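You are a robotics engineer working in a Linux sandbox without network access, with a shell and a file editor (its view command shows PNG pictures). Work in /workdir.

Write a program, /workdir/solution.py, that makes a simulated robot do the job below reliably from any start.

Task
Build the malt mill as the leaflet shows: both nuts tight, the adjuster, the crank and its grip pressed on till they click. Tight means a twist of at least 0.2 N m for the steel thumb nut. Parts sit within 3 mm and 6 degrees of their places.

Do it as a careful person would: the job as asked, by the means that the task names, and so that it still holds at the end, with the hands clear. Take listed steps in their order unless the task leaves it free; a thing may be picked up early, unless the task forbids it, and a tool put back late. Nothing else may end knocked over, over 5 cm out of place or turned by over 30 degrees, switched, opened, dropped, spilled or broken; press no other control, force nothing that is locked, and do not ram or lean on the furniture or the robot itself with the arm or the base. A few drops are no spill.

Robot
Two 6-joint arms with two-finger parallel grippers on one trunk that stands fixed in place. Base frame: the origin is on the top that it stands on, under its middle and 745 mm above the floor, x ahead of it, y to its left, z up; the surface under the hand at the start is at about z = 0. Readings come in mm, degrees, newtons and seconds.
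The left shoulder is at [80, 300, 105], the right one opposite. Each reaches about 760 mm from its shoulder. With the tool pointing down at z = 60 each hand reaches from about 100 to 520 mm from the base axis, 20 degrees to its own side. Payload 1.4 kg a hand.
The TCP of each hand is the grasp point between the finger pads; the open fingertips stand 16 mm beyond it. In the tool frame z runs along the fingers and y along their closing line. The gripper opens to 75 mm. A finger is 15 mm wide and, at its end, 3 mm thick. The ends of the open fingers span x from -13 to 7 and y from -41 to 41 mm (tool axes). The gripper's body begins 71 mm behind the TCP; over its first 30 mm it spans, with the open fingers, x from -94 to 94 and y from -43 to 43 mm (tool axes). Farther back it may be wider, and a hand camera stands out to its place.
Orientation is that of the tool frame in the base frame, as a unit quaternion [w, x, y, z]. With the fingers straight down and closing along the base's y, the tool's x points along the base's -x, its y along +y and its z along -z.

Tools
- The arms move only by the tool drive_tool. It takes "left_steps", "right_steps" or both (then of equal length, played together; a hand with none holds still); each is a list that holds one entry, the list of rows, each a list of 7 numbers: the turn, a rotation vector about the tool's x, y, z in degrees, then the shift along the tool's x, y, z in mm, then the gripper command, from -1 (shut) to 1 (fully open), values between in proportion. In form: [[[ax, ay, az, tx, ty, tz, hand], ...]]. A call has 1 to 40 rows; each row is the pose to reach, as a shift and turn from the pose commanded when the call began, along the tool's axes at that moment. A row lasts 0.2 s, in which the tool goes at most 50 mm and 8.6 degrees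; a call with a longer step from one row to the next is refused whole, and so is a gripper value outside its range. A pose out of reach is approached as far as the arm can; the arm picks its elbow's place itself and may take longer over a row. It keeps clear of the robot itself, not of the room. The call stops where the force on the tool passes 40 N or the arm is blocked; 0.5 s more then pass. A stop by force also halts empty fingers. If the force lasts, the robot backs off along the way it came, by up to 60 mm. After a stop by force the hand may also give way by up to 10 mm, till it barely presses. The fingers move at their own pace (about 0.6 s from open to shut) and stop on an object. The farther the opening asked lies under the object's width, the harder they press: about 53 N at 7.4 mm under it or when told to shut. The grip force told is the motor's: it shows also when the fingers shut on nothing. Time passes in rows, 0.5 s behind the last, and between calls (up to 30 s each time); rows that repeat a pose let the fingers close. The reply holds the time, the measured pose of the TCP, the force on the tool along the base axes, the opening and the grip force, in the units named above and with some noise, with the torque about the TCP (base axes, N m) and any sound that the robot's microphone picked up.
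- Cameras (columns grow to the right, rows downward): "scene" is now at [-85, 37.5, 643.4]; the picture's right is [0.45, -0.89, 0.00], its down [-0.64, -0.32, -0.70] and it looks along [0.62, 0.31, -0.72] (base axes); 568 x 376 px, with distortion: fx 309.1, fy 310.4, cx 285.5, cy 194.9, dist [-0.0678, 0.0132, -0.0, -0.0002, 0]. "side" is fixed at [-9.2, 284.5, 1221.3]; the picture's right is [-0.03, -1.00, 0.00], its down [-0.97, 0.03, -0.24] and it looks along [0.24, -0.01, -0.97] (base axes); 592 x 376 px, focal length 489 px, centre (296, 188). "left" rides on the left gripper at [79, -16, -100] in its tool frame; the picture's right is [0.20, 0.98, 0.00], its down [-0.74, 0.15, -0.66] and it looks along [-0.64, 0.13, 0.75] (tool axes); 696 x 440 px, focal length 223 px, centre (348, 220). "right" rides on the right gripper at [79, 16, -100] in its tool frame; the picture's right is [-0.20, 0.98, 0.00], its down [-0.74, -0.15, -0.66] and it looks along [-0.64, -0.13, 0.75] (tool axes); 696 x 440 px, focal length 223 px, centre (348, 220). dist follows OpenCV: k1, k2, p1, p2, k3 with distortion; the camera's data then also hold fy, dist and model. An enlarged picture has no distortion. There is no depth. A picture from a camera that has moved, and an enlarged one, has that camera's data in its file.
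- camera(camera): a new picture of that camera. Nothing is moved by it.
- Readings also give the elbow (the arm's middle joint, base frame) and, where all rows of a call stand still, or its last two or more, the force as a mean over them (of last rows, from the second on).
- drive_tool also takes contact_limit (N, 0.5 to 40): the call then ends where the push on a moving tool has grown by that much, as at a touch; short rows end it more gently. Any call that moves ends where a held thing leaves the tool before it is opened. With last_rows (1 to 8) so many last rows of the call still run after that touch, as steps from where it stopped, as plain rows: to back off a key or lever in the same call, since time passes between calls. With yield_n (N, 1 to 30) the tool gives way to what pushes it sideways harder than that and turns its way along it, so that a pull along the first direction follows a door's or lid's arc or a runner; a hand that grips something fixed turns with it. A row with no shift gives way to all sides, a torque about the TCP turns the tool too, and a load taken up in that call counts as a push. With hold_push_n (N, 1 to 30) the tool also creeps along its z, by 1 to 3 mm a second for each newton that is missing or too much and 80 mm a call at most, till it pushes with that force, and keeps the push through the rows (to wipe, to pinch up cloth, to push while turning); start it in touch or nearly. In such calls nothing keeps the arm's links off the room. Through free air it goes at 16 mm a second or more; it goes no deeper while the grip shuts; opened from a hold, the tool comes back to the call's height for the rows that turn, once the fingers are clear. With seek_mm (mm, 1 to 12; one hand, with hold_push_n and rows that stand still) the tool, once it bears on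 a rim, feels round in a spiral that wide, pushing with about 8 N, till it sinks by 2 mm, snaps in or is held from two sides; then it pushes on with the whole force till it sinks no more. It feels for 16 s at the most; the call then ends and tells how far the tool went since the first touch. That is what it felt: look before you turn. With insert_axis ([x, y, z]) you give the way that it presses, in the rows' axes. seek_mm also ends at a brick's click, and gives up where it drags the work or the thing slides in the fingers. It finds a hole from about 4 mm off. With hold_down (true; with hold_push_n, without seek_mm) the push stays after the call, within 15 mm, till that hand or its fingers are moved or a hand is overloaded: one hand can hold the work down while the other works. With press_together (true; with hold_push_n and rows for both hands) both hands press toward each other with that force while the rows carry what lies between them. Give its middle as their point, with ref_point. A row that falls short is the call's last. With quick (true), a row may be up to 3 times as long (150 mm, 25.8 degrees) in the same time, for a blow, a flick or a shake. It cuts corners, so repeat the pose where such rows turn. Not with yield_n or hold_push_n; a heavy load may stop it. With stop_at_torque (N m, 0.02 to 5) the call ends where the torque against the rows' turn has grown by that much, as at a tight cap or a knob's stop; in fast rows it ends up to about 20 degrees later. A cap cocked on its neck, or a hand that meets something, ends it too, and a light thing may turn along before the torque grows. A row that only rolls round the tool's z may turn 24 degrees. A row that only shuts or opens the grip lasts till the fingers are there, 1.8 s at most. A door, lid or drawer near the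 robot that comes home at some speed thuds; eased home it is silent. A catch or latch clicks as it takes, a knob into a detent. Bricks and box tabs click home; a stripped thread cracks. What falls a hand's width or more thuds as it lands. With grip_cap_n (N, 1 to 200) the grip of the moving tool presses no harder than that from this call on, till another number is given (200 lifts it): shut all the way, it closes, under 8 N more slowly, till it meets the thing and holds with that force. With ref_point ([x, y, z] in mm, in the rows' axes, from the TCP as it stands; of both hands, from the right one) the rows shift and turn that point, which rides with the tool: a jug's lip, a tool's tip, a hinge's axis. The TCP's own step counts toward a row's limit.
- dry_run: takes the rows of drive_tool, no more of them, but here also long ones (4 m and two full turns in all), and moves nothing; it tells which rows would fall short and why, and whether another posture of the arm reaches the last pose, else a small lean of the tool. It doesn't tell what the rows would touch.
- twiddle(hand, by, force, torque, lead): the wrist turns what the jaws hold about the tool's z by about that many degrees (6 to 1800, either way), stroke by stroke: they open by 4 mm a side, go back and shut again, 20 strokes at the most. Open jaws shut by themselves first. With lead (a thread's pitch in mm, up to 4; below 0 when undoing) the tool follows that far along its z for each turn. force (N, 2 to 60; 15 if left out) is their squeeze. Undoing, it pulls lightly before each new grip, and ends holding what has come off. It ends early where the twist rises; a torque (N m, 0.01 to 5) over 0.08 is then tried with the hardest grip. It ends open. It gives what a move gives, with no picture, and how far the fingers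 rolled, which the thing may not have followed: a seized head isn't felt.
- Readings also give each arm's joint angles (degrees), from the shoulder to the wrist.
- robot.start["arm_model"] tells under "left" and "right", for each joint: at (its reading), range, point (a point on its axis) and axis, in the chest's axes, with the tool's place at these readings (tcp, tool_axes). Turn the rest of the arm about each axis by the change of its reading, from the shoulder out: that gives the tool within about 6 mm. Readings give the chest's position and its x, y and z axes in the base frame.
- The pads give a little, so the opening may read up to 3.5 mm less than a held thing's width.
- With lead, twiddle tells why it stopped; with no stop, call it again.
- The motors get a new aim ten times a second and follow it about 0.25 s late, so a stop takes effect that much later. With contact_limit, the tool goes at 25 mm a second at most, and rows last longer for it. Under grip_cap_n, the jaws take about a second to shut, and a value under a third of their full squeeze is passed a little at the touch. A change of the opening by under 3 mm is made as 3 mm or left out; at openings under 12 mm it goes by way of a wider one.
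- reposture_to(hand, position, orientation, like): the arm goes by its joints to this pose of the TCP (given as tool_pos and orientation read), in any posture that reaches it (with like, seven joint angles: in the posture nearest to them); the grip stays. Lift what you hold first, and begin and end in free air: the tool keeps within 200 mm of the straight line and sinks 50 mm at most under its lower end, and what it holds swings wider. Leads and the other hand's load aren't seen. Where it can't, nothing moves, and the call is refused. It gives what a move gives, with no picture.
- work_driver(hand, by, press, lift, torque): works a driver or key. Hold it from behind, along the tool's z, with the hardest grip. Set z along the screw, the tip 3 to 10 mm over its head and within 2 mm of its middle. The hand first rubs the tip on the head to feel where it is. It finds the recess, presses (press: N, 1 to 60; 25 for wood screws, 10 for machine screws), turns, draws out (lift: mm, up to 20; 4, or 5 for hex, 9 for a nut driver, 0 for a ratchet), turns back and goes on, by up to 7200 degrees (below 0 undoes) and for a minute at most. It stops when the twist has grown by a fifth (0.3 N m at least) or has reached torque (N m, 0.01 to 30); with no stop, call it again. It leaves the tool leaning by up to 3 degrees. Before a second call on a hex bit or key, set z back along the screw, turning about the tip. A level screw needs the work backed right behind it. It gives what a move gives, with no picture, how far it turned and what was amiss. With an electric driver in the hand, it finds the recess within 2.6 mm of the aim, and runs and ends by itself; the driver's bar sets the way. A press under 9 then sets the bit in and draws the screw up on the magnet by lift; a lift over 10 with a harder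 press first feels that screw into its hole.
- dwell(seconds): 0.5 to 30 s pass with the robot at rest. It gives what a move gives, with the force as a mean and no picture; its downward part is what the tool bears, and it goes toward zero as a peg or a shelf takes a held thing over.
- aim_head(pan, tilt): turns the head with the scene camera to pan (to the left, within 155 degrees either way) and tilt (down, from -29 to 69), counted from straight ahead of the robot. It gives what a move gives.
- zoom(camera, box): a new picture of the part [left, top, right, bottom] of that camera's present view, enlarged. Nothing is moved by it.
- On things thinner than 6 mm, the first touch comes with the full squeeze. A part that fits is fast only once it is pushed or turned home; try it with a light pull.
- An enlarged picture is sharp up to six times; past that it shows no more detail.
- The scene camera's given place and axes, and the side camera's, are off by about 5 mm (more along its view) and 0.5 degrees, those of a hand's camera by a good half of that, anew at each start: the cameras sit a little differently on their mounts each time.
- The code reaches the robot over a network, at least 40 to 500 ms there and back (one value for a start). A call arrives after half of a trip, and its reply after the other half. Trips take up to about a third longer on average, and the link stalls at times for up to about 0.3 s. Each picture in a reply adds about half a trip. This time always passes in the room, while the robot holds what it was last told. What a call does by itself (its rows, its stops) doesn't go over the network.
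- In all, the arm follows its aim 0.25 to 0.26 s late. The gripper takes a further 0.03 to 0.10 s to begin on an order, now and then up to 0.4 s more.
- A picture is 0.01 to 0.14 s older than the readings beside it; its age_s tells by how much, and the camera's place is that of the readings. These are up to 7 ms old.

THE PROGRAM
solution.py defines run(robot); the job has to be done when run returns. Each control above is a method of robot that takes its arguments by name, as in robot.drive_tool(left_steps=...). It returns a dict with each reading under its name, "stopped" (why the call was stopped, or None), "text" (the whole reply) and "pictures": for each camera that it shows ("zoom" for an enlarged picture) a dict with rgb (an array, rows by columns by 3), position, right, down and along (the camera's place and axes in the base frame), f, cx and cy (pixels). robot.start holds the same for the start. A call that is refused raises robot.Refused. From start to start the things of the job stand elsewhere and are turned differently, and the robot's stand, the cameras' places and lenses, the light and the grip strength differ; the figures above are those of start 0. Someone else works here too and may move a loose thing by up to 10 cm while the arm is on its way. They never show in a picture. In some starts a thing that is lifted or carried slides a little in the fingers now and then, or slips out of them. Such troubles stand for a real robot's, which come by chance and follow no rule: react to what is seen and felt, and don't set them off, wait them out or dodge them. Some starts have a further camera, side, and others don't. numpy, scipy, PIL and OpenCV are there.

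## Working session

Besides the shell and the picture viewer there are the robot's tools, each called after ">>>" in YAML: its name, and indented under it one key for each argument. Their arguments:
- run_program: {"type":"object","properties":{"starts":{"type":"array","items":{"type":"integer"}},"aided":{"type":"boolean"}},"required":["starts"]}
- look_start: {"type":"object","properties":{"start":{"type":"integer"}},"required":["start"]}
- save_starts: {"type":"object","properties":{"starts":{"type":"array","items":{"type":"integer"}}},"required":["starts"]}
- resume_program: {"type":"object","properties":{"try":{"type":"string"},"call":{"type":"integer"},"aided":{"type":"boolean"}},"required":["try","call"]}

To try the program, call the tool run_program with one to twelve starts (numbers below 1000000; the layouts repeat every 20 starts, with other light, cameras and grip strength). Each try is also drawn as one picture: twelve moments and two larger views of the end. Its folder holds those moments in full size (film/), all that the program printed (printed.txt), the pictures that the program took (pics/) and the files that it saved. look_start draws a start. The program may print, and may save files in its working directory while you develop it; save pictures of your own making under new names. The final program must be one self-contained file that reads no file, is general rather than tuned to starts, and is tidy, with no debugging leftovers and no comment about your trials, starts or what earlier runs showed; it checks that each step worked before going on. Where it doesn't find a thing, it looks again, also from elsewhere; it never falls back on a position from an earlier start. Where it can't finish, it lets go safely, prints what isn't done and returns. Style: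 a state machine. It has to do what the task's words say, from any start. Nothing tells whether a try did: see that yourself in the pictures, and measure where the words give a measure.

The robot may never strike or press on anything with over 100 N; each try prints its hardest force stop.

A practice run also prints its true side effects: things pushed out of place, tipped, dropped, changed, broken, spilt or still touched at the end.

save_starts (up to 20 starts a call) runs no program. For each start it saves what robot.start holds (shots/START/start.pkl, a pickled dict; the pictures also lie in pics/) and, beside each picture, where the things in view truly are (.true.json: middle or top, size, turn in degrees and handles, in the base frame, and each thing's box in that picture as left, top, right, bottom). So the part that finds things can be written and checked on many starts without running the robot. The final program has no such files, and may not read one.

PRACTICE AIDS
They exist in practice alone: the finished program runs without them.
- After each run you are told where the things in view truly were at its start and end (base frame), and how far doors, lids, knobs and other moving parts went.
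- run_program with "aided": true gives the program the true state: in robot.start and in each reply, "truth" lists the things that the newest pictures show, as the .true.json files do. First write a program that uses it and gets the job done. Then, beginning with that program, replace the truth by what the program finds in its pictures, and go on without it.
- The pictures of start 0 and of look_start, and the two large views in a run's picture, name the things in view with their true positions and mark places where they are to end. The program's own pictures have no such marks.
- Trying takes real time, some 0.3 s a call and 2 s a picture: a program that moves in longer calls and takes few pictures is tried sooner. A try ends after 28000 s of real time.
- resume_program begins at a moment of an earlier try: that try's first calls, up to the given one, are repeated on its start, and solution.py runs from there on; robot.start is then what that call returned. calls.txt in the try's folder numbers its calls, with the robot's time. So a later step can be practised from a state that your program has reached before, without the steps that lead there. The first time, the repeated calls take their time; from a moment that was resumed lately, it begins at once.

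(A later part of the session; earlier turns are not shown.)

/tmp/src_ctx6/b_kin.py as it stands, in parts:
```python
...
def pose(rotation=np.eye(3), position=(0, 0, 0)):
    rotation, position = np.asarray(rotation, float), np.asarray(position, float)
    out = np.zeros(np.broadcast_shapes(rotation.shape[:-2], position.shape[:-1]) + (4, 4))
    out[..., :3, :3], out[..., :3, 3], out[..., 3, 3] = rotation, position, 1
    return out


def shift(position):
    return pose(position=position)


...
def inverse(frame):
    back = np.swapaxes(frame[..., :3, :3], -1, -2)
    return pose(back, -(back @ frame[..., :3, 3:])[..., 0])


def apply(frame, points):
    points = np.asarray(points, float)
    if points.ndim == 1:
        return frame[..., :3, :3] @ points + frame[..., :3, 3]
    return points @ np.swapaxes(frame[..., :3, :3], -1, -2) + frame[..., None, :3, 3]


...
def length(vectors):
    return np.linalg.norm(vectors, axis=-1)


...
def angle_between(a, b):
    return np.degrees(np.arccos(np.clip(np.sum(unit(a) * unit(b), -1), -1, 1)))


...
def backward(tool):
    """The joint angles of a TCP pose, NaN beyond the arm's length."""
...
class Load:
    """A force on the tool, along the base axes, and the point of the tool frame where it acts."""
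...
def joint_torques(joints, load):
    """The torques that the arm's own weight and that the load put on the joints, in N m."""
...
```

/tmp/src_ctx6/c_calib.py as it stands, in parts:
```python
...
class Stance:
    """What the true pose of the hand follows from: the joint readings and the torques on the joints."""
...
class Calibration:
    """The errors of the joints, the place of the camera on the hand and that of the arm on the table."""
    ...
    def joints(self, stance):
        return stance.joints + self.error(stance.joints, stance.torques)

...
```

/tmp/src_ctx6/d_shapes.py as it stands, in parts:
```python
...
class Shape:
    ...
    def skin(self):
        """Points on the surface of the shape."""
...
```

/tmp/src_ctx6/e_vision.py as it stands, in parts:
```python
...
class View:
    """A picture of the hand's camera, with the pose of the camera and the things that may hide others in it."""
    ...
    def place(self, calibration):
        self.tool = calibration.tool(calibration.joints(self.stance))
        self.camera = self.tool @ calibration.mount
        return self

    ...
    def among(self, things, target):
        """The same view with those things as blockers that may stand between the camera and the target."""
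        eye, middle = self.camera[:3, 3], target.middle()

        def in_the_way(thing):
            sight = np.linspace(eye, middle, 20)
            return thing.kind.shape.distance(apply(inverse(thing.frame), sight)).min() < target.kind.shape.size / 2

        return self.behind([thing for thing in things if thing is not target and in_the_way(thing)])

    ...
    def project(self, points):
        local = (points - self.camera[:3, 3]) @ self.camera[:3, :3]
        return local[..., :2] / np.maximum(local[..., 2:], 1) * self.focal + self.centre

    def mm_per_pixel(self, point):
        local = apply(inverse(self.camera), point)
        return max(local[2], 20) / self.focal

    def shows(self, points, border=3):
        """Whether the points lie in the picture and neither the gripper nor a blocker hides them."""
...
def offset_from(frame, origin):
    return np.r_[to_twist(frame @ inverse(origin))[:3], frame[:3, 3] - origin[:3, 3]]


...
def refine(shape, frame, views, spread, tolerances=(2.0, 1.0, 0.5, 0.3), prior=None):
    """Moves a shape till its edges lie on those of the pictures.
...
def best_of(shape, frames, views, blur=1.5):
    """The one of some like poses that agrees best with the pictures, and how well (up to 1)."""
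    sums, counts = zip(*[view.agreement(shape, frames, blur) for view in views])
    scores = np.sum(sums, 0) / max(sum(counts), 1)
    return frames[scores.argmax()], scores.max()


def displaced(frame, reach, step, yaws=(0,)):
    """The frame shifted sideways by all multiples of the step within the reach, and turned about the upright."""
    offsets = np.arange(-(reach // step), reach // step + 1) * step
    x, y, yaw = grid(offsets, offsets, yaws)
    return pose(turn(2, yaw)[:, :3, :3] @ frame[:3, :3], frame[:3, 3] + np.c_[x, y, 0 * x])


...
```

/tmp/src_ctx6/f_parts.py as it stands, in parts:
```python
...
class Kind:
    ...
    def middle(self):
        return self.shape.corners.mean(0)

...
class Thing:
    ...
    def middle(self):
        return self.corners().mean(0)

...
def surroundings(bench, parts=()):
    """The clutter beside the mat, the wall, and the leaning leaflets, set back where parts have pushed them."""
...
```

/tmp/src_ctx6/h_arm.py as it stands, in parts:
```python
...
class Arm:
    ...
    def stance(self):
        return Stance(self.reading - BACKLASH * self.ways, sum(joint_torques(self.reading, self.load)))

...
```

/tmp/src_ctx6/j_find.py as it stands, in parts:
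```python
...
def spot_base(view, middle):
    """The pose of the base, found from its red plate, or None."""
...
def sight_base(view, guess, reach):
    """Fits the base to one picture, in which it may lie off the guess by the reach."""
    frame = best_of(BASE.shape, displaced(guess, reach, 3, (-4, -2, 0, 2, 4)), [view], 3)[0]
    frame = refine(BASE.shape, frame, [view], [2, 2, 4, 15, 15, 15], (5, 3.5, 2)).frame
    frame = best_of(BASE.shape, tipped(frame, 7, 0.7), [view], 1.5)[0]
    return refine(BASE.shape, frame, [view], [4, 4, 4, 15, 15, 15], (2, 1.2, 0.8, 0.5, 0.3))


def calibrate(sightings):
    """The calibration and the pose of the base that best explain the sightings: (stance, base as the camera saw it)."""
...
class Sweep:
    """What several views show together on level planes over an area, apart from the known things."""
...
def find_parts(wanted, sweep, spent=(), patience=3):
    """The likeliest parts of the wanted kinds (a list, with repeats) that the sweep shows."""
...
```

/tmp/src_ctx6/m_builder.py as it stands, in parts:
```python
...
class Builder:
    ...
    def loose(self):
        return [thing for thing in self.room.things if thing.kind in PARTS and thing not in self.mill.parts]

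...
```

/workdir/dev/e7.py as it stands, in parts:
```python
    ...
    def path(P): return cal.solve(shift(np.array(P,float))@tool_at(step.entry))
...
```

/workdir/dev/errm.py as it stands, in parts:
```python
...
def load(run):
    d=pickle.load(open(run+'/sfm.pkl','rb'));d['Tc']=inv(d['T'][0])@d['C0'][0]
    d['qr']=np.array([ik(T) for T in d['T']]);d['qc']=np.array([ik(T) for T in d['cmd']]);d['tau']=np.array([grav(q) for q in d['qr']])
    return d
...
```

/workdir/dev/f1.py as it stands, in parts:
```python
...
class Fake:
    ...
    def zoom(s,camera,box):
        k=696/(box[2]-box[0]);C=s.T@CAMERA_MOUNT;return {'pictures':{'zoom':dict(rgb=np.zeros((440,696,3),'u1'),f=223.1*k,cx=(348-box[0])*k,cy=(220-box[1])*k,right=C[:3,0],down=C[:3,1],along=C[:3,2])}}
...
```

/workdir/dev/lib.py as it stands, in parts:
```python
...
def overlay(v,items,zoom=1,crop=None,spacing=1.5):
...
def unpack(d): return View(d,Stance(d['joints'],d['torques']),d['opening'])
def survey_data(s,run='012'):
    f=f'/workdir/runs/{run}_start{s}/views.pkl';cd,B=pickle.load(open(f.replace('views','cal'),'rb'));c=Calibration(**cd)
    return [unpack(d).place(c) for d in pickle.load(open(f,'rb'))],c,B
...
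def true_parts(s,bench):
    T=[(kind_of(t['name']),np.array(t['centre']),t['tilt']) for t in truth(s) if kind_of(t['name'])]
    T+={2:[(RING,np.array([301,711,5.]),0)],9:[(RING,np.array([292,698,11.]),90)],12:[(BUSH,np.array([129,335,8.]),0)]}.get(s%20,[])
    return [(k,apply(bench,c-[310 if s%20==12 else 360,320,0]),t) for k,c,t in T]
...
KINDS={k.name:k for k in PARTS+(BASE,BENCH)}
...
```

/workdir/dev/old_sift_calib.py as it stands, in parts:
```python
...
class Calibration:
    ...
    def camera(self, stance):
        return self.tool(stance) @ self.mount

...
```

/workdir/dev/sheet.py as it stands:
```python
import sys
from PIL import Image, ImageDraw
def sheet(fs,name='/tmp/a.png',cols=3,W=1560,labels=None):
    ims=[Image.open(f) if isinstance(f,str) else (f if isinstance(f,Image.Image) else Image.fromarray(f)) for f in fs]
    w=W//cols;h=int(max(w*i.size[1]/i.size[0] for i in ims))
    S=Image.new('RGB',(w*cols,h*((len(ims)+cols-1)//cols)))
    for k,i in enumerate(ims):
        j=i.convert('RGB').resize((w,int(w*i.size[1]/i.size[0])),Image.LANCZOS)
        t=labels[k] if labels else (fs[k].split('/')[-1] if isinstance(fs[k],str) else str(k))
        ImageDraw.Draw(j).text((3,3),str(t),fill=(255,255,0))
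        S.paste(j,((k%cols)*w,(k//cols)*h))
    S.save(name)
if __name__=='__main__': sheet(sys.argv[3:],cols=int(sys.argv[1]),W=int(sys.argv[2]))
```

>>> run_program:
  starts: [207,210,211,214,215,216,219]

```text
start 207: the program ran to its end; ended at 111 s after 63 calls; force stops 0; side effects: none; picture: runs/028_start207/film.png
truly, at the start (base frame, mm): bronze bush middle [234.0, 468.0, 20.0], turned -127.0 degrees; bronze bush middle [394.0, 711.0, 8.0], turned 47.0 degrees; bronze bush middle [394.0, 526.0, 20.0], turned 22.0 degrees; bronze bush middle [217.0, 335.0, 20.0], turned 28.0 degrees; long drive roller middle [521.0, 484.0, 28.0], turned -24.0 degrees; short idler roller middle [430.0, 735.0, 16.0], turned -30.0 degrees; white thrust ring middle [345.0, 559.0, 17.0], turned -17.0 degrees; black spacer tube middle [470.0, 150.0, 59.0], turned -90.0 degrees; white thrust ring middle [278.0, 677.0, 17.0], turned 82.0 degrees; black spacer tube middle [470.0, 80.0, 59.0], turned -90.0 degrees; red end plate middle [460.0, 320.0, 27.0], turned -90.0 degrees; steel thumb nut middle [278.0, 164.0, 20.0], turned 71.0 degrees; steel thumb nut middle [278.0, 81.0, 20.0], turned -36.0 degrees; yellow gap adjuster middle [312.0, 40.0, 20.0], turned 90.0 degrees; green crank middle [394.0, 155.0, 23.0], turned 122.0 degrees; wooden crank grip middle [150.0, 121.0, 12.0], turned -46.0 degrees
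truly, at the end (base frame, mm): bronze bush middle [234.0, 468.0, 20.0], turned -127.0 degrees; bronze bush middle [394.0, 711.0, 8.0], turned 47.0 degrees; bronze bush middle [394.0, 526.0, 20.0], turned 22.0 degrees; bronze bush middle [217.0, 335.0, 20.0], turned 28.0 degrees; long drive roller middle [521.0, 484.0, 28.0], turned -24.0 degrees; short idler roller middle [430.0, 735.0, 16.0], turned -30.0 degrees; white thrust ring middle [345.0, 559.0, 17.0], turned -17.0 degrees; black spacer tube middle [470.0, 150.0, 59.0], turned -90.0 degrees; white thrust ring middle [278.0, 677.0, 17.0], turned 82.0 degrees; black spacer tube middle [470.0, 80.0, 59.0], turned -90.0 degrees; red end plate middle [460.0, 320.0, 27.0], turned -90.0 degrees; steel thumb nut middle [278.0, 164.0, 20.0], turned 71.0 degrees; steel thumb nut middle [278.0, 81.0, 20.0], turned -36.0 degrees; yellow gap adjuster middle [312.0, 40.0, 20.0], turned 90.0 degrees; green crank middle [394.0, 155.0, 23.0], turned 122.0 degrees; wooden crank grip middle [150.0, 121.0, 12.0], turned -46.0 degrees

start 210: the program ran to its end; ended at 114 s after 63 calls; force stops 0; side effects: none; picture: runs/028_start210/film.png
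truly, at the start (base frame, mm): bronze bush middle [262.0, 579.0, 20.0], turned -107.0 degrees; bronze bush middle [368.0, 609.0, 20.0], turned 24.0 degrees; bronze bush middle [232.0, 260.0, 20.0], turned -46.0 degrees; bronze bush middle [238.0, 651.0, 20.0], turned 30.0 degrees; long drive roller middle [482.0, 434.0, 28.0], turned 68.0 degrees; short idler roller middle [363.0, 518.0, 28.0], turned -91.0 degrees; white thrust ring middle [418.0, 674.0, 17.0], turned 139.0 degrees; black spacer tube middle [470.0, 150.0, 59.0], turned -90.0 degrees; white thrust ring middle [382.0, 465.0, 17.0], turned 146.0 degrees; black spacer tube middle [470.0, 80.0, 59.0], turned -90.0 degrees; red end plate middle [460.0, 320.0, 27.0], turned -90.0 degrees; steel thumb nut middle [337.0, 135.0, 20.0], turned 179.0 degrees; steel thumb nut middle [255.0, 135.0, 20.0], turned -15.0 degrees; yellow gap adjuster middle [314.0, 55.0, 20.0], turned -65.0 degrees; green crank middle [413.0, 95.0, 23.0], turned -80.0 degrees; wooden crank grip middle [151.0, 38.0, 11.0], turned 54.0 degrees
truly, at the end (base frame, mm): bronze bush middle [262.0, 579.0, 20.0], turned -107.0 degrees; bronze bush middle [368.0, 609.0, 20.0], turned 24.0 degrees; bronze bush middle [232.0, 260.0, 20.0], turned -46.0 degrees; bronze bush middle [238.0, 651.0, 20.0], turned 30.0 degrees; long drive roller middle [482.0, 434.0, 28.0], turned 68.0 degrees; short idler roller middle [363.0, 518.0, 28.0], turned -91.0 degrees; white thrust ring middle [418.0, 674.0, 17.0], turned 139.0 degrees; black spacer tube middle [470.0, 150.0, 59.0], turned -90.0 degrees; white thrust ring middle [382.0, 465.0, 17.0], turned 146.0 degrees; black spacer tube middle [470.0, 80.0, 59.0], turned -90.0 degrees; red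 end plate middle [460.0, 320.0, 27.0], turned -90.0 degrees; steel thumb nut middle [337.0, 135.0, 20.0], turned 179.0 degrees; steel thumb nut middle [255.0, 135.0, 20.0], turned -15.0 degrees; yellow gap adjuster middle [314.0, 55.0, 20.0], turned -65.0 degrees; green crank middle [413.0, 95.0, 23.0], turned -80.0 degrees; wooden crank grip middle [151.0, 38.0, 11.0], turned 54.0 degrees

start 211: the program ran to its end; ended at 142 s after 63 calls; force stops 0; side effects: none; picture: runs/028_start211/film.png
truly, at the start (base frame, mm): bronze bush middle [250.0, 732.0, 8.0], turned -157.0 degrees; bronze bush middle [182.0, 707.0, 8.0], turned 98.0 degrees; bronze bush middle [345.0, 659.0, 20.0], turned 121.0 degrees; bronze bush middle [412.0, 470.0, 20.0], turned 10.0 degrees; long drive roller middle [438.0, 697.0, 72.0], turned 13.0 degrees; short idler roller middle [469.0, 455.0, 28.0], turned -80.0 degrees; white thrust ring middle [241.0, 526.0, 17.0], turned -14.0 degrees; black spacer tube middle [470.0, 150.0, 59.0], turned -90.0 degrees; white thrust ring middle [319.0, 522.0, 17.0], turned -8.0 degrees; black spacer tube middle [470.0, 80.0, 59.0], turned -90.0 degrees; red end plate middle [460.0, 320.0, 27.0], turned -90.0 degrees; steel thumb nut middle [362.0, 158.0, 20.0], turned -10.0 degrees; steel thumb nut middle [412.0, 3.0, 20.0], turned -17.0 degrees; yellow gap adjuster middle [300.0, 160.0, 20.0], turned -86.0 degrees; green crank middle [382.0, 79.0, 23.0], turned 12.0 degrees; wooden crank grip middle [180.0, -5.0, 17.0], turned -75.0 degrees
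truly, at the end (base frame, mm): bronze bush middle [250.0, 732.0, 8.0], turned -157.0 degrees; bronze bush middle [182.0, 707.0, 8.0], turned 98.0 degrees; bronze bush middle [345.0, 659.0, 20.0], turned 121.0 degrees; bronze bush middle [412.0, 470.0, 20.0], turned 10.0 degrees; long drive roller middle [438.0, 697.0, 72.0], turned 13.0 degrees; short idler roller middle [469.0, 455.0, 28.0], turned -80.0 degrees; white thrust ring middle [241.0, 526.0, 17.0], turned -14.0 degrees; black spacer tube middle [470.0, 150.0, 59.0], turned -90.0 degrees; white thrust ring middle [319.0, 522.0, 17.0], turned -8.0 degrees; black spacer tube middle [470.0, 80.0, 59.0], turned -90.0 degrees; red end plate middle [460.0, 320.0, 27.0], turned -90.0 degrees; steel thumb nut middle [362.0, 158.0, 20.0], turned -10.0 degrees; steel thumb nut middle [412.0, 3.0, 20.0], turned -17.0 degrees; yellow gap adjuster middle [300.0, 160.0, 20.0], turned -86.0 degrees; green crank middle [382.0, 79.0, 23.0], turned 12.0 degrees; wooden crank grip middle [180.0, -5.0, 17.0], turned -75.0 degrees

start 214: the program ran to its end; ended at 121 s after 63 calls; force stops 0; side effects: none; picture: runs/028_start214/film.png
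truly, at the start (base frame, mm): bronze bush middle [354.0, 467.0, 20.0], turned 112.0 degrees; bronze bush middle [289.0, 686.0, 20.0], turned -2.0 degrees; bronze bush middle [401.0, 680.0, 20.0], turned 96.0 degrees; bronze bush middle [308.0, 468.0, 20.0], turned 87.0 degrees; long drive roller middle [476.0, 444.0, 28.0], turned 86.0 degrees; short idler roller middle [455.0, 653.0, 28.0], turned -87.0 degrees; white thrust ring middle [111.0, 725.0, 5.0], turned -63.0 degrees; black spacer tube middle [470.0, 150.0, 59.0], turned -90.0 degrees; white thrust ring middle [232.0, 570.0, 17.0], turned -70.0 degrees; black spacer tube middle [470.0, 80.0, 59.0], turned -90.0 degrees; red end plate middle [460.0, 320.0, 27.0], turned -90.0 degrees; steel thumb nut middle [429.0, 54.0, 20.0], turned 1.0 degrees; steel thumb nut middle [417.0, 124.0, 20.0], turned 169.0 degrees; yellow gap adjuster middle [338.0, 172.0, 20.0], turned 30.0 degrees; green crank middle [273.0, 75.0, 23.0], turned 65.0 degrees; wooden crank grip middle [446.0, 204.0, 24.0], turned 41.0 degrees
truly, at the end (base frame, mm): bronze bush middle [354.0, 467.0, 20.0], turned 112.0 degrees; bronze bush middle [289.0, 686.0, 20.0], turned -2.0 degrees; bronze bush middle [401.0, 680.0, 20.0], turned 96.0 degrees; bronze bush middle [308.0, 468.0, 20.0], turned 87.0 degrees; long drive roller middle [476.0, 444.0, 28.0], turned 86.0 degrees; short idler roller middle [455.0, 653.0, 28.0], turned -87.0 degrees; white thrust ring middle [111.0, 725.0, 5.0], turned -63.0 degrees; black spacer tube middle [470.0, 150.0, 59.0], turned -90.0 degrees; white thrust ring middle [232.0, 570.0, 17.0], turned -70.0 degrees; black spacer tube middle [470.0, 80.0, 59.0], turned -90.0 degrees; red end plate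 middle [460.0, 320.0, 27.0], turned -90.0 degrees; steel thumb nut middle [429.0, 54.0, 20.0], turned 1.0 degrees; steel thumb nut middle [417.0, 124.0, 20.0], turned 169.0 degrees; yellow gap adjuster middle [338.0, 172.0, 20.0], turned 30.0 degrees; green crank middle [273.0, 75.0, 23.0], turned 65.0 degrees; wooden crank grip middle [446.0, 204.0, 24.0], turned 41.0 degrees

start 215: the program ran to its end; ended at 119 s after 65 calls; force stops 0; side effects: none; picture: runs/028_start215/film.png
truly, at the start (base frame, mm): bronze bush middle [355.0, 498.0, 20.0], turned -19.0 degrees; bronze bush middle [418.0, 469.0, 20.0], turned -6.0 degrees; bronze bush middle [271.0, 610.0, 20.0], turned -3.0 degrees; long drive roller middle [444.0, 668.0, 28.0], turned -71.0 degrees; short idler roller middle [540.0, 514.0, 16.0], turned 1.0 degrees; white thrust ring middle [257.0, 555.0, 17.0], turned -88.0 degrees; black spacer tube middle [470.0, 150.0, 59.0], turned -90.0 degrees; white thrust ring middle [337.0, 627.0, 17.0], turned 143.0 degrees; black spacer tube middle [470.0, 80.0, 59.0], turned -90.0 degrees; red end plate middle [460.0, 320.0, 27.0], turned -90.0 degrees; steel thumb nut middle [416.0, 167.0, 20.0], turned -61.0 degrees; steel thumb nut middle [292.0, 44.0, 20.0], turned 61.0 degrees; yellow gap adjuster middle [332.0, 113.0, 20.0], turned -18.0 degrees; green crank middle [370.0, 80.0, 46.0], turned 90.0 degrees; wooden crank grip middle [511.0, 175.0, 23.0], turned -121.0 degrees; sugar drops carton middle [365.0, -270.0, 11.0], turned -86.0 degrees
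truly, at the end (base frame, mm): bronze bush middle [355.0, 498.0, 20.0], turned -19.0 degrees; bronze bush middle [211.0, 358.0, 20.0], turned 77.0 degrees; bronze bush middle [418.0, 469.0, 20.0], turned -6.0 degrees; bronze bush middle [271.0, 610.0, 20.0], turned -3.0 degrees; long drive roller middle [444.0, 668.0, 28.0], turned -71.0 degrees; short idler roller middle [540.0, 514.0, 16.0], turned 1.0 degrees; white thrust ring middle [257.0, 555.0, 17.0], turned -88.0 degrees; black spacer tube middle [470.0, 150.0, 59.0], turned -90.0 degrees; white thrust ring middle [337.0, 627.0, 17.0], turned 143.0 degrees; black spacer tube middle [470.0, 80.0, 59.0], turned -90.0 degrees; red end plate middle [460.0, 320.0, 27.0], turned -90.0 degrees; steel thumb nut middle [416.0, 167.0, 20.0], turned -61.0 degrees; steel thumb nut middle [292.0, 44.0, 20.0], turned 61.0 degrees; yellow gap adjuster middle [332.0, 113.0, 20.0], turned -18.0 degrees; green crank middle [370.0, 80.0, 46.0], turned 90.0 degrees; wooden crank grip middle [511.0, 175.0, 23.0], turned -121.0 degrees

start 216: the program ran to its end; ended at 113 s after 63 calls; force stops 0; side effects: none; picture: runs/028_start216/film.png
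truly, at the start (base frame, mm): bronze bush middle [411.0, 531.0, 20.0], turned 96.0 degrees; bronze bush middle [350.0, 491.0, 20.0], turned 16.0 degrees; long drive roller middle [540.0, 536.0, 16.0], turned 1.0 degrees; short idler roller middle [468.0, 661.0, 28.0], turned 96.0 degrees; white thrust ring middle [419.0, 600.0, 17.0], turned 177.0 degrees; black spacer tube middle [470.0, 150.0, 59.0], turned -90.0 degrees; white thrust ring middle [213.0, 300.0, 17.0], turned 130.0 degrees; black spacer tube middle [470.0, 80.0, 59.0], turned -90.0 degrees; red end plate middle [460.0, 320.0, 27.0], turned -90.0 degrees; steel thumb nut middle [342.0, 102.0, 20.0], turned -9.0 degrees; steel thumb nut middle [297.0, 99.0, 20.0], turned -31.0 degrees; yellow gap adjuster middle [310.0, 48.0, 20.0], turned -74.0 degrees; green crank middle [408.0, 80.0, 23.0], turned 93.0 degrees; wooden crank grip middle [476.0, -43.0, 23.0], turned 12.0 degrees; sugar drops carton middle [365.0, -270.0, 11.0], turned -86.0 degrees; gypsum pot middle [460.0, -225.0, 12.0], turned -90.0 degrees
truly, at the end (base frame, mm): bronze bush middle [411.0, 531.0, 20.0], turned 96.0 degrees; bronze bush middle [226.0, 643.0, 20.0], turned 39.0 degrees; bronze bush middle [271.0, 674.0, 20.0], turned -4.0 degrees; bronze bush middle [350.0, 491.0, 20.0], turned 16.0 degrees; long drive roller middle [540.0, 536.0, 16.0], turned 1.0 degrees; short idler roller middle [468.0, 661.0, 28.0], turned 96.0 degrees; white thrust ring middle [419.0, 600.0, 17.0], turned 177.0 degrees; black spacer tube middle [470.0, 150.0, 59.0], turned -90.0 degrees; white thrust ring middle [213.0, 300.0, 17.0], turned 130.0 degrees; black spacer tube middle [470.0, 80.0, 59.0], turned -90.0 degrees; red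 end plate middle [460.0, 320.0, 27.0], turned -90.0 degrees; steel thumb nut middle [342.0, 102.0, 20.0], turned -9.0 degrees; steel thumb nut middle [297.0, 99.0, 20.0], turned -31.0 degrees; yellow gap adjuster middle [310.0, 48.0, 20.0], turned -74.0 degrees; green crank middle [408.0, 80.0, 23.0], turned 93.0 degrees; wooden crank grip middle [476.0, -43.0, 23.0], turned 12.0 degrees

start 219: the program ran to its end; ended at 117 s after 63 calls; force stops 0; side effects: none; picture: runs/028_start219/film.png
truly, at the start (base frame, mm): bronze bush middle [393.0, 624.0, 20.0], turned -15.0 degrees; bronze bush middle [284.0, 721.0, 8.0], turned -106.0 degrees; bronze bush middle [413.0, 546.0, 20.0], turned 137.0 degrees; bronze bush middle [297.0, 627.0, 20.0], turned 157.0 degrees; long drive roller middle [460.0, 443.0, 28.0], turned -125.0 degrees; short idler roller middle [488.0, 641.0, 28.0], turned 28.0 degrees; white thrust ring middle [232.0, 505.0, 17.0], turned 126.0 degrees; black spacer tube middle [470.0, 150.0, 59.0], turned -90.0 degrees; white thrust ring middle [402.0, 494.0, 17.0], turned -84.0 degrees; black spacer tube middle [470.0, 80.0, 59.0], turned -90.0 degrees; red end plate middle [460.0, 320.0, 27.0], turned -90.0 degrees; steel thumb nut middle [275.0, 47.0, 20.0], turned 32.0 degrees; steel thumb nut middle [420.0, 137.0, 20.0], turned -94.0 degrees; yellow gap adjuster middle [336.0, 183.0, 20.0], turned 129.0 degrees; green crank middle [335.0, 60.0, 23.0], turned 76.0 degrees; wooden crank grip middle [501.0, 201.0, 24.0], turned -91.0 degrees
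truly, at the end (base frame, mm): bronze bush middle [393.0, 624.0, 20.0], turned -15.0 degrees; bronze bush middle [284.0, 721.0, 8.0], turned -106.0 degrees; bronze bush middle [413.0, 546.0, 20.0], turned 137.0 degrees; bronze bush middle [297.0, 627.0, 20.0], turned 157.0 degrees; long drive roller middle [460.0, 443.0, 28.0], turned -125.0 degrees; short idler roller middle [488.0, 641.0, 28.0], turned 28.0 degrees; white thrust ring middle [232.0, 505.0, 17.0], turned 126.0 degrees; black spacer tube middle [470.0, 150.0, 59.0], turned -90.0 degrees; white thrust ring middle [402.0, 494.0, 17.0], turned -84.0 degrees; black spacer tube middle [470.0, 80.0, 59.0], turned -90.0 degrees; red end plate middle [460.0, 320.0, 27.0], turned -90.0 degrees; steel thumb nut middle [275.0, 47.0, 20.0], turned 32.0 degrees; steel thumb nut middle [420.0, 137.0, 20.0], turned -94.0 degrees; yellow gap adjuster middle [336.0, 183.0, 20.0], turned 129.0 degrees; green crank middle [335.0, 60.0, 23.0], turned 76.0 degrees; wooden crank grip middle [501.0, 201.0, 24.0], turned -91.0 degrees
```

```bash
cd /workdir; python3 - <<'E'
import re
s=open('dev/lib.py').read()
s=s.replace("12:[(BUSH,np.array([129,335,8.]),0)]}","12:[(BUSH,np.array([129,335,8.]),0)],15:[(BUSH,np.array([211,358,20.]),0)],16:[(BUSH,np.array([226,643,20.]),0),(BUSH,np.array([271,674,20.]),0)]}")
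s+='''
SURVEYS={int(f.split('start')[1].split('/')[0]):f for f in sorted(glob.glob('/workdir/runs/*/survey1.pkl'))}
def survey_of(s):
    if s not in SURVEYS:
        V,c,B=survey_data(s);bench=refine(BENCH.shape,B@BENCH_FROM_BASE,V[12:],[.01,.01,.5,3,3,.01],(4,2.5,1.5,1,.6)).frame;return V[12:],bench,B
    D,bench,B,_,_=pickle.load(open(SURVEYS[s],'rb'));V=[]
    for d,t,c in D: v=unpack(d);v.tool,v.camera=t,c;V.append(v)
    return V,bench,B
'''
open('dev/lib.py','w').write(s)
s=open('src/e_vision.py').read()
s=s.replace("if thing is not target and in_the_way(thing)])","if thing is not target and not thing.is_block and in_the_way(thing)])")
open('src/e_vision.py','w').write(s)
E
cat > dev/t13.py <<'E'
from lib import *
for s in map(int,sys.argv[1:]):
    V,bench,B=survey_of(s);base=Thing(BASE,B);T=true_parts(s,bench);t0=time.time()
    fixed=[base,Thing(BENCH,bench)];wanted=[st.kind for st in LEAFLET];o=[];spent=[];loose=[];allf=[]
    for n,pat in enumerate((3,6,12)):
      if wanted:
        P=find_parts(wanted,Sweep(V,bench[:3,3]-[330,490,0],bench[:3,3]+[250,530,0],fixed+surroundings(bench,loose)+loose,(0,12,26)),spent,pat);o.append('|| %.0fs'%(time.time()-t0))
        for f in P:
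            p=f.thing;d,t=min((length(p.middle()-c),t) for k,c,t in T if k is p.kind);tl=angle_between(p.frame[:3,2],UP)
            bad=d>7 or (abs(tl-t)>12 and not p.kind.reversible);allf.append((p.kind.name,p.frame,f.score,bad))
            if bad or f.score<.7 or n: o.append('%s %.2f'%(p.kind.name[:5],f.score)+(' BAD(%.0f %.0f/%.0f %s)'%(d,tl,t,apply(inverse(bench),p.middle()).round().astype(int).tolist()) if bad else ''))
            if bad: spent.append(p)
            else: loose.append(p);wanted.remove(p.kind)
    pickle.dump(allf,open('/tmp/finds%d.pkl'%s,'wb'))
    print(s,', '.join(o),'MISSING %s'%[k.name for k in wanted] if wanted else '',flush=True)
E
cd dev; export OMP_NUM_THREADS=1; (python3 t13.py 200 201 202 203 204 207 100 103 > /tmp/o1 2>&1 &  python3 t13.py 210 211 214 215 216 219 109 113 > /tmp/o2 2>&1; wait); cat /tmp/o1 /tmp/o2
```

```text
200 || 32s, long  0.68, short 0.60, grip 0.57 
201 || 33s, grip 0.63 
202 || 30s, long  0.66, short 0.52, grip 0.48 BAD(1 74/90 [-206, -309, 12]), || 38s, grip 0.52 BAD(430 89/90 [-2, 69, 37]), || 46s, grip 0.49 BAD(23 89/90 [-201, -286, 13]) MISSING ['grip']
203 || 31s, long  0.36 
204 || 27s, grip 0.66, long  0.62, bush 0.55, short 0.54, || 39s, || 51s MISSING ['crank']
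207 || 33s 
100 || 27s, end p 0.69, long  0.56, short 0.53, || 35s, grip 0.63 
103 || 28s, long  0.63 
210 || 32s, grip 0.58 
211 || 36s, bush 0.69, short 0.65, bush 0.62, grip 0.62, bush 0.59 BAD(8 40/0 [-179, 394, 10]), long  0.53, end p 0.35, || 46s, bush 0.46 BAD(637 76/0 [-321, -366, 11]), || 58s, bush 0.53 BAD(256 76/0 [171, 514, 6]) MISSING ['bush']
214 || 30s, grip 0.54 
215 || 30s, tube 0.69, long  0.66, grip 0.63, end p 0.56, || 40s, || 51s MISSING ['crank']
216 || 31s, end p 0.67 
219 || 30s, grip 0.61 
109 || 36s, end p 0.60, long  0.56, || 44s, ring 1.00 
113 || 30s, grip 0.70, end p 0.67 
```

```bash
cd /workdir/dev; cat > t14.py <<'E'
from lib import *
import lib
# show the best views of given (start, kind) truth places with the found overlay
ims=[]
for a in sys.argv[1:]:
    s,name,*ix=a.split(':');s=int(s);V,bench,B=survey_of(s);T=[(k,c,t) for k,c,t in true_parts(s,bench) if k.name.startswith(name)];k,c,t=T[int(ix[0]) if ix else 0]
    F=[(Thing(KINDS[n],f),sc) for n,f,sc,b in pickle.load(open('/tmp/finds%d.pkl'%s,'rb'))];F=[(p,sc) for p,sc in F if length(p.middle()-c)<25]
    print(a,apply(inverse(bench),c).round(),t,[(p.kind.name,round(sc,2),(p.middle()-c).round(1)) for p,sc in F])
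    vs=sorted([v for v in V if np.all(np.abs(v.project(c)/v.size-.5)<.5)],key=lambda v:length(v.camera[:2,3]-c[:2]))[:3];print('  views',len(vs),[int(angle_between(v.camera[:3,3]-c,UP)) for v in vs])
    for i in range(3):
        if i>=len(vs): im=np.zeros((200,200,3),'u1')
        else:
            v=vs[i];im=overlay(v,[p for p,_ in F],zoom=2,spacing=2.5);h=int(2*max(k.shape.size*.62,30)/v.mm_per_pixel(c));im=cv2.getRectSubPix(im,(2*h,2*h),tuple(map(float,2*v.project(c))))
        ims.append(cv2.resize(im,(270,270),interpolation=cv2.INTER_AREA))
ims+=[ims[0]*0]*(-len(ims)%6)
cv2.imwrite('/tmp/a.png',np.vstack([np.hstack(ims[i:i+6]) for i in range(0,len(ims),6)])[...,::-1])
E
export OMP_NUM_THREADS=1; python3 t14.py 202:wood 2>/dev/null; python3 t14.py 202:grip 204:crank 211:bush:0 211:bush:1 203:long 211:end 204:short 214:grip
```

```text
202:grip [-206. -309.   11.] 90 [('grip', np.float64(0.48), array([-0.4,  0.2,  0.7])), ('grip', np.float64(0.49), array([ 4.8, 22.6,  2.2]))]
  views 3 [2, 19, 20]
204:crank [  10. -240.   46.] 0 []
  views 3 [8, 21, 29]
211:bush:0 [-110.  412.    8.] 0 [('bush', np.float64(0.62), array([-3.8,  2. ,  1.9]))]
  views 3 [10, 18, 32]
211:bush:1 [-178.  387.    8.] 0 [('bush', np.float64(0.59), array([-0.9,  7.3,  2. ]))]
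  views 3 [3, 27, 42]
203:long [ 33. 105.  32.] 85 [('long roller', np.float64(0.36), array([ 2.6, -0.3, -0.3]))]
  views 3 [5, 14, 28]
211:end [100.   0.  27.] 0 [('end plate', np.float64(0.35), array([-0.4,  1.7, -2.4]))]
  views 3 [8, 10, 32]
204:short [ 88. 379.  66.] 0 [('short roller', np.float64(0.54), array([0.4, 0.3, 0.4]))]
  views 3 [15, 21, 39]
214:grip [  86. -116.   24.] 90 [('grip', np.float64(0.54), array([ 1.8, -0.5,  0.5]))]
  views 3 [4, 17, 21]
```

View /tmp/a.png

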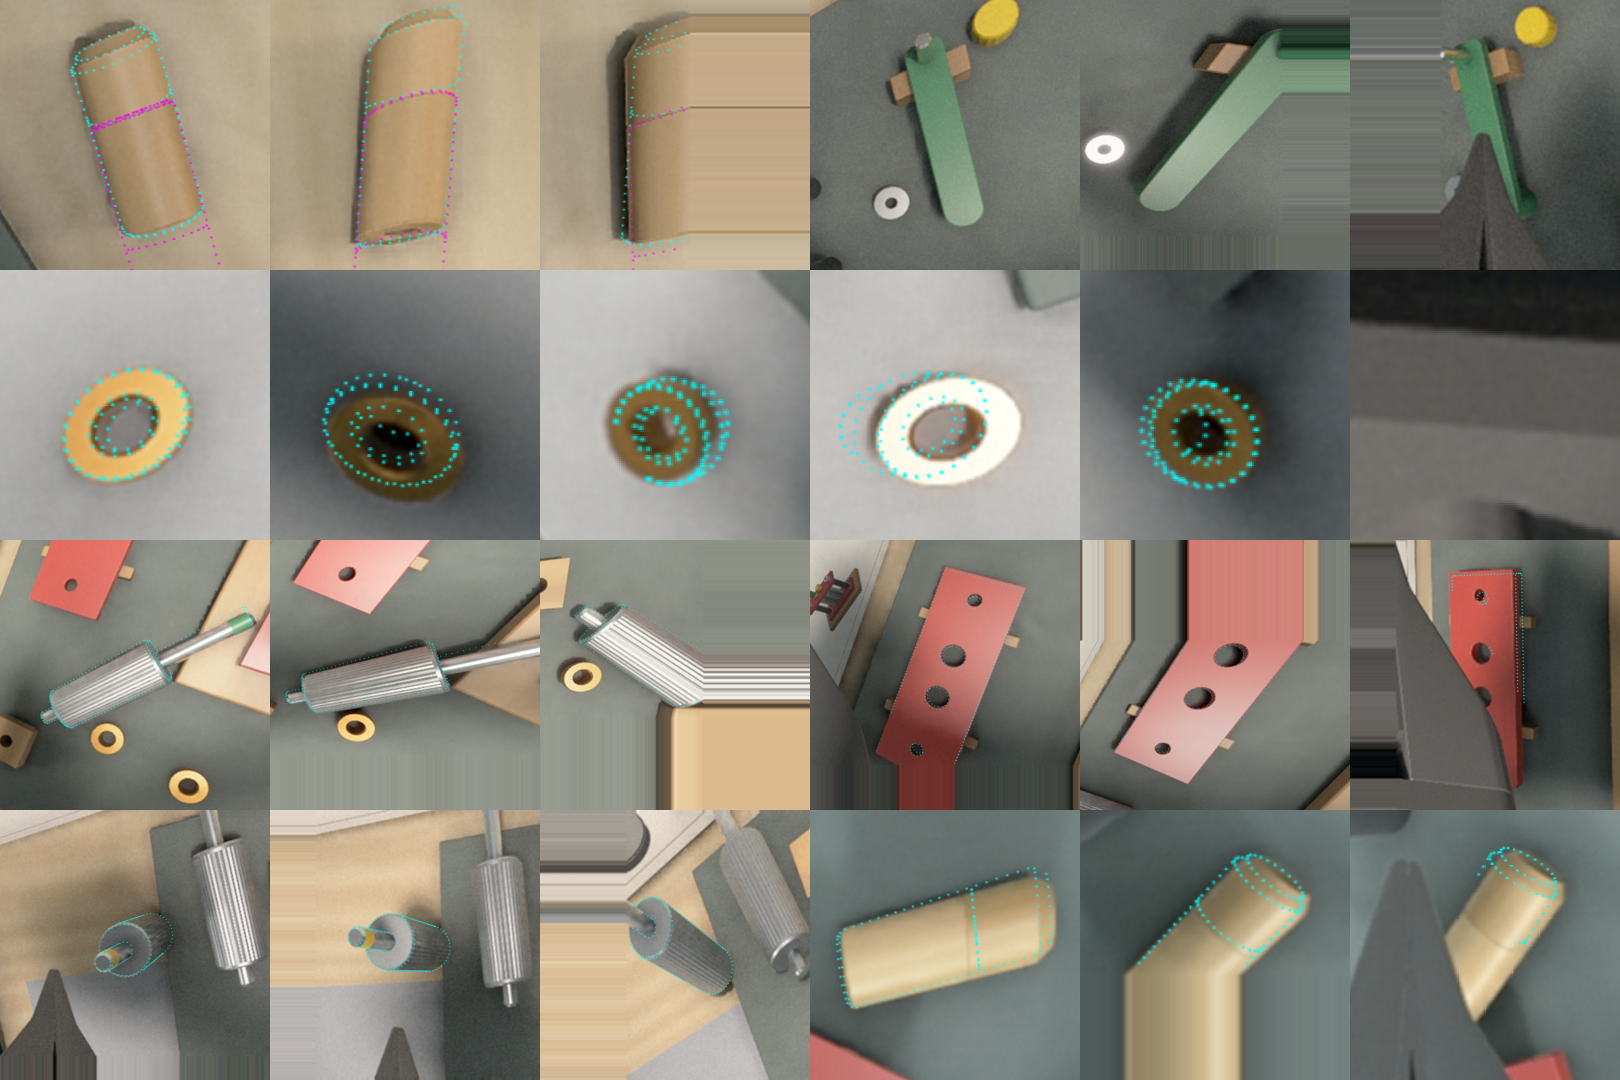

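```bash
cd /workdir/dev; grep -h "^cal" ../runs/02[678]_*/log.txt | cut -c1-110; cat > t15.py <<'E'
from lib import *
for s in map(int,sys.argv[1:]):
    V,bench,B=survey_of(s);F=[Thing(KINDS[n],f) for n,f,sc,b in pickle.load(open('/tmp/finds%d.pkl'%s,'rb')) if not b];T=true_parts(s,bench)
    print(s)
    for i,v in enumerate(V):
        out=[]
        for p in F:
            if p.kind.shape.size<45 and v.shows(p.skin()).mean()>.99:
                k,c,t=min(T,key=lambda x:length(x[1]-p.middle()));fr=shift(c-p.middle())@p.frame
                f,a=best_of(p.kind.shape,displaced(fr,10,.5),[v],1)
                if a>.3: out.append((f-fr)[:2,3])
        if out: print('  ',i,v.stance.joints.round(),v.stance.torques[3:].round(2),np.median(out,0),len(out))
E
python3 t15.py 211 214
```

```text
cal 12 [1. 0.2 0.6 1.8 1. 2.5] [ 0.  0.4 -1. -2.2 0.3 1.9] @26
cal 12 [0.1 0.1 0.1 0.2 0.3 0.4] [ 0.  0.4 0.3 0.2 -1.3 -2.1] @27
cal 12 [0.1 0.1 0.1 0.3 0.2 0.5] [ 0. -0.3 -0.1 1.5 1.6 4.5] @27
cal 12 [0.1 0.1 0.1 0.3 0.6 0.5] [ 0.  0.4 0.2 2.6 -2.3 3.4] @27
cal 12 [1. 0.2 0.5 1.4 2.3 2.4] [ 0.  0.5 -0.8 -2.2 0.4 1.9] @26
cal 12 [0. 0. 0. 0.1 0.2 0.2] [0. 0.6 0.3 2.6 0.3 1.9] @26
cal 12 [0.1 0.1 0.1 0.3 0.3 0.7] [ 0. -0.1 0.3 3.6 2.3 -2.4] @27
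cal 12 [0.1 0.1 0. 0.2 0.2 0.4] [ 0.  0.5 0.3 0.3 -1.3 -2. ] @26
cal 12 [0.1 0.1 0.1 0.2 0.2 0.4] [ 0.  0.2 -0.2 0.7 -0.9 1. ] @26
cal 12 [0.9 0.1 0.1 0.2 0.2 0.4] [ 0.  0.1 0.6 0.5 4.1 -4.9] @26
cal 12 [0. 0.1 0. 0.2 0.2 0.3] [ 0. -0.1 0.6 0.6 1.2 -0.1] @26
cal 12 [1.2 0.3 0.6 1.9 5.1 1.8] [ 0. -0.7 0.6 -5.3 -2. -0.2] @26
cal 12 [0.1 0.1 0.1 0.2 0.2 0.3] [0. 0.4 0.4 2.5 1.6 2.6] @26
cal 12 [0.1 0.1 0.1 0.2 0.3 0.4] [ 0. -0.1 0.1 1.7 0.7 1.5] @27
cal 12 [0.1 0.1 0.1 0.4 0.2 0.5] [ 0.  0.2 -0.1 -1.4 -0.4 1.6] @26
cal 12 [0. 0.1 0.1 0.1 0.3 0.3] [ 0.  0.1 0.6 -0.3 -1.7 -0.7] @26
211
   1 [ 37.   2.  95.  51.  89. 105.] [0.76 0.01 0.  ] [ 0. -1.] 1
   2 [ 32.  35.  39.  76.  97. 110.] [ 0.71 -0.05  0.  ] [ 0.5 -1. ] 1
   3 [ 16.  26.  64.  58.  89. 102.] [0.77 0.   0.  ] [-1.  0.] 1
   4 [13.  7. 88. 59. 74. 92.] [0.63 0.11 0.  ] [0.  0.5] 3
   5 [ 14. -18. 111.  62.  59.  78.] [ 0.56  0.21 -0.  ] [ 0. -1.] 1
   6 [-19. -18. 108.  80.  46.  47.] [0.22 0.31 0.  ] [ 3.  -1.5] 2
   7 [-18.  -5. 105.  59.  41.  55.] [0.45 0.32 0.  ] [-0.5 -1.5] 1
   9 [-25.  40.  41.  68.  57.  77.] [0.69 0.21 0.  ] [-1.   3.5] 1
   10 [-36.  16.  77.  65.  43.  62.] [0.46 0.31 0.  ] [-1.   1.5] 2
   11 [-66. -14. 109.  70.  38.  51.] [ 0.31  0.35 -0.  ] [0.5 2. ] 3
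   12 [-78.  17.  75.  83.  40.  29.] [0.11 0.35 0.  ] [0.5  2.75] 2
   13 [-69.  31.  58.  82.  39.  57.] [0.2  0.35 0.  ] [-1.  1.] 3
   14 [-53.  48.  38.  68.  54.  80.] [0.58 0.24 0.  ] [-2.5  1. ] 1
   16 [-66.  33.  61.  40.  72.  93.] [ 1.02  0.09 -0.  ] [-6.75  1.25] 2
   17 [-84.  40.  40.  72.  58.  59.] [0.64 0.22 0.  ] [-4.  2.] 1
214
   2 [28. 41. 32. 73. 76. 81.] [0.79 0.09 0.  ] [ 1.  -0.5] 1
   3 [11. 40. 37. 72. 68. 69.] [ 0.72  0.15 -0.  ] [ 0.25 -1.  ] 2
   4 [ 7. 15. 72. 65. 53. 64.] [ 0.62  0.24 -0.  ] [ 0.5 -0.5] 3
   7 [-7.  6. 86. 77. 50. 45.] [0.25 0.29 0.  ] [ 0.25 -0.25] 2
   8 [-9. 11. 74. 75. 78. 89.] [0.49 0.09 0.  ] [0. 0.] 1
   10 [-48.   2.  84.  70.  67.  78.] [ 0.58  0.16 -0.  ] [-0.5  1. ] 2
   11 [-85. -20. 102.  69.  60.  55.] [0.65 0.2  0.  ] [0.  1.5] 3
   12 [-92.  -6.  93.  63.  56.  58.] [ 0.68  0.22 -0.  ] [-0.5  1.5] 2
   13 [-76. -12. 110.  33.  68.  98.] [1.05 0.11 0.  ] [-0.5  0.5] 5
   14 [-54.  12.  86.  34.  78. 101.] [ 1.06  0.06 -0.  ] [0. 1.] 1
   15 [-44.  22.  63.  36. 107. 103.] [ 1.21 -0.07  0.  ] [-1.   1.5] 1
   16 [-67.  36.  37.  64.  86.  98.] [0.97 0.02 0.  ] [-1.  0.] 2
   17 [-87.  29.  55.  52.  64.  88.] [ 0.95  0.14 -0.  ] [-3.  1.] 1
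```

```bash
cd /workdir/dev; ls ../runs/028_start211/pics | head -8; cat ../runs/028_start211/pics/002_zoom.json 2>/dev/null | head -c 600; echo; head -30 ../runs/028_start211/calls.txt | cut -c1-120
```

```text
000_left.json
000_left.png
000_right.json
000_right.png
000_scene.json
000_scene.png
000_side.json
000_side.png

1 1.0 s reposture_to
2 3.9 s drive_tool
3 9.7 s drive_tool
4 10.1 s zoom
5 14.0 s drive_tool
6 14.4 s zoom
7 18.1 s drive_tool
8 18.6 s zoom
9 26.0 s drive_tool
10 26.4 s zoom
11 31.5 s drive_tool
12 32.0 s zoom
13 36.5 s drive_tool
14 36.8 s zoom
15 40.5 s drive_tool
16 40.8 s zoom
17 44.5 s drive_tool
18 44.9 s zoom
19 49.5 s drive_tool
20 49.9 s zoom
21 57.3 s drive_tool
22 57.6 s zoom
23 66.0 s drive_tool
24 66.4 s zoom
25 71.3 s drive_tool
26 71.7 s zoom
27 73.7 s drive_tool
28 78.1 s drive_tool
29 78.6 s zoom
30 81.8 s drive_tool
```

```bash
cd /workdir/dev; ls ../runs/028_start211/pics | sed -n '9,14p'; f=$(ls ../runs/028_start211/pics/*zoom.json | head -1); cat $f | tr -d ' \n' | head -c 700
```

```text
005_zoom.json
005_zoom.png
007_zoom.json
007_zoom.png
010_zoom.json
010_zoom.png
{"position":[324.4,369.7,416.3],"right":[0.8458,-0.1205,0.5197],"down":[-0.2764,-0.9322,0.2337],"along":[0.4564,-0.3413,-0.8218],"f":357.0,"cx":556.8,"cy":291.2,"age_s":0.042}
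```

```bash
cd /workdir/dev; cat > t16.py <<'E'
from lib import *
def cal_views(s):
    d=glob.glob('/workdir/runs/02[678]_start%d/pics'%s)[0];V=[]
    for f in sorted(glob.glob(d+'/*zoom.json'),key=lambda f:int(os.path.basename(f).split('_')[0]))[:12]:
        p=json.load(open(f));p['rgb']=cv2.imread(f[:-4]+'png')[...,::-1].copy()
        q=backward(pose(Rotation.from_matrix(np.c_[p['right'],p['down'],p['along']]).as_matrix(),p['position'])@inverse(CAMERA_MOUNT))
        V.append(View(p,Stance(q,sum(joint_torques(q,Load()))),0.))
    return V
if __name__=='__main__':
  for s in map(int,sys.argv[1:]):
    V=cal_views(s);c=Calibration();base=spot_base(V[0].place(c),np.array([340,310,30.]));S=[(V[0].stance,inverse(V[0].camera)@base)];c,base=calibrate(S);sup=[0]
    for v in V[1:]:
        fit=sight_base(v.place(c),base,36 if len(S)<5 else 9);sup.append(fit.support);S.append((v.stance,inverse(v.camera)@fit.frame));c,base=calibrate(S)
    print(s,c.errors[0],c.errors[1:].round(2).tolist())
    for v,(st,m),su in zip(V,S,sup):
        v.place(c);f2=refine(BASE.shape,base,[v],[4,4,4,15,15,15],(2,1.2,.8,.5,.3));print('  ',st.joints.round(),'%.2f'%su,offset_from(v.camera@m,base).round(1),'%.2f'%f2.support,offset_from(f2.frame,base).round(1))
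E
python3 t16.py 211 200
```

```text
211 [ 0.   -0.7   0.47 -5.27 -2.02 -0.27] [[0.0, 0.03, 0.02, 0.32, 0.49, 0.6], [0.0, 0.23, 0.0, -0.01, 0.39, 0.0], [0.35, -0.07, -0.16, -0.24, 0.74, -0.05]]
   [ 16.  -8.  84.  76. 119. -94.] 0.00 [-0.1  0.1 -0.1  0.3  0.1 -2.2] 0.67 [-0.1  0.1 -0.1  0.3  0.1 -2.2]
   [ 38.  -8. 113.  75. 143. -39.] 0.63 [ 0.1 -0.  -0.2  0.5  0.2 -0. ] 0.63 [ 0.1 -0.  -0.2  0.5  0.2 -0. ]
   [ 52. -34. 132.  49. 153. -81.] 0.65 [ 0.1  0.   0.1 -0.4 -0.5 -0.9] 0.65 [ 0.1  0.   0.1 -0.4 -0.5 -0.9]
   [ -2. -19. 107.  69.  59.   8.] 0.58 [-0.2 -0.1  0.2 -0.3 -0.1 -0.1] 0.58 [-0.1 -0.1  0.2 -0.3 -0.1 -0.1]
   [ 15. -45. 129.  46. 125.  87.] 0.55 [ 0.2  0.2 -0.2  0.   0.4  0.2] 0.55 [ 0.2  0.2 -0.2  0.   0.4  0.2]
   [-46. -41. 116.  80.  67.  92.] 0.61 [-0.4 -0.1  0.1  0.6 -0.6  0.2] 0.61 [-0.4 -0.1  0.1  0.6 -0.6  0.2]
   [-75. -45. 136.  65.  27.  56.] 0.64 [ 0.4  0.9 -1.1 -6.8 -3.9 -4.6] 0.23 [-1.4  1.9 -1.6 -1.4 -2.6 -4.1]
   [-29. -44. 131.  27.  69. 107.] 0.59 [ -4.3  -0.3   1.4   2.9 -18.    6.3] 0.16 [ 0.8 -2.3  1.5  2.2 -0.7  1. ]
   [-47. -10. 114.  67.  21.  14.] 0.59 [-0.  -0.4  0.1 -0.8  0.5  1.8] 0.59 [-0.  -0.4  0.1 -0.8  0.5  1.8]
   [ -37.  -28.  111.   58.   58. -109.] 0.53 [ 0.   0.1  0.1 -0.2  0.1  0.3] 0.53 [ 0.   0.1  0.1 -0.2  0.1  0.3]
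   [-26.  11.  71.  83.  70.  77.] 0.57 [ 0.1 -0.   0.   0.1  0.6 -0.2] 0.57 [ 0.1 -0.   0.   0.1  0.6 -0.2]
   [ 11.   7.  76.  79. 122.  72.] 0.60 [-0.   0.1 -0.1  0.   0.7  0.2] 0.60 [-0.   0.1 -0.1  0.   0.7  0.2]
200 [ 0.    0.38 -0.8  -2.16  0.38  2.  ] [[0.0, 0.04, 0.02, 0.32, 0.91, 0.6], [0.0, 0.13, 0.0, 0.05, 0.2, 0.0], [0.44, 0.15, -0.13, -0.22, 0.4, -0.07]]
   [-19.  -5.  77.  70.  46.  62.] 0.00 [-0.2 -0.1  0.2 -0.5 -0.6 -0.4] 0.69 [-0.2 -0.1  0.2 -0.5 -0.6 -0.4]
   [-29. -45. 133.  22.  68. 108.] 0.59 [-0.2  0.1  0.3 -0.1  0.1  0.3] 0.59 [-0.2  0.1  0.3 -0.1  0.1  0.3]
   [-77. -46. 137.  66.  24.  51.] 0.63 [ 3.7  0.5 -1.5 -4.4  9.1 -8.6] 0.10 [-1.6  1.9  1.  -1.8 -2.5 -0.5]
   [-40. -37. 125.  76.  44. 108.] 0.62 [-0.1 -0.  -0.2  0.7 -0.2 -0.6] 0.62 [-0.1 -0.  -0.1  0.7 -0.2 -0.6]
   [  9. -32.  99.  79.  97.  49.] 0.58 [ 0.   0.  -0.3 -0.1 -0.4 -0. ] 0.58 [ 0.   0.  -0.3 -0.1 -0.4 -0. ]
   [ 18. -47. 131.  44. 126.  88.] 0.59 [ 0.1 -0.1 -0.2  0.5  0.3  1. ] 0.59 [ 0.1 -0.1 -0.2  0.5  0.3  1. ]
   [-46. -23. 115.  80.  26. -17.] 0.55 [-0.1 -0.2  0.2 -0.3 -0.5  0.1] 0.55 [-0.1 -0.2  0.2 -0.3 -0.5  0.2]
   [-10. -17.  93.  81.  87. -43.] 0.57 [ 0.  -0.   0.1 -0.  -0.2  0.3] 0.57 [ 0.  -0.   0.1 -0.  -0.2  0.3]
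   [ -25.  -35.  116.   59.   79. -103.] 0.60 [-0.4 -0.   0.4  0.3  0.1  0. ] 0.60 [-0.4 -0.   0.4  0.3  0.1  0. ]
   [  27.  -22.  112.   56.  118. -110.] 0.65 [ 0.1 -0.  -0.2  0.5 -0.6  0.6] 0.65 [ 0.1 -0.  -0.2  0.5 -0.6  0.6]
   [ 20.  11.  81.  80. 131. -51.] 0.60 [ 0.2  0.  -0.   0.8  0.6  0.3] 0.60 [ 0.2  0.  -0.   0.8  0.6  0.3]
   [ 75. -47. 137.  57. 160. -87.] 0.65 [ 0.2  0.3  0.1 -2.7  0.7 -2.4] 0.65 [ 0.2  0.3  0.1 -2.7  0.7 -2.4]
```

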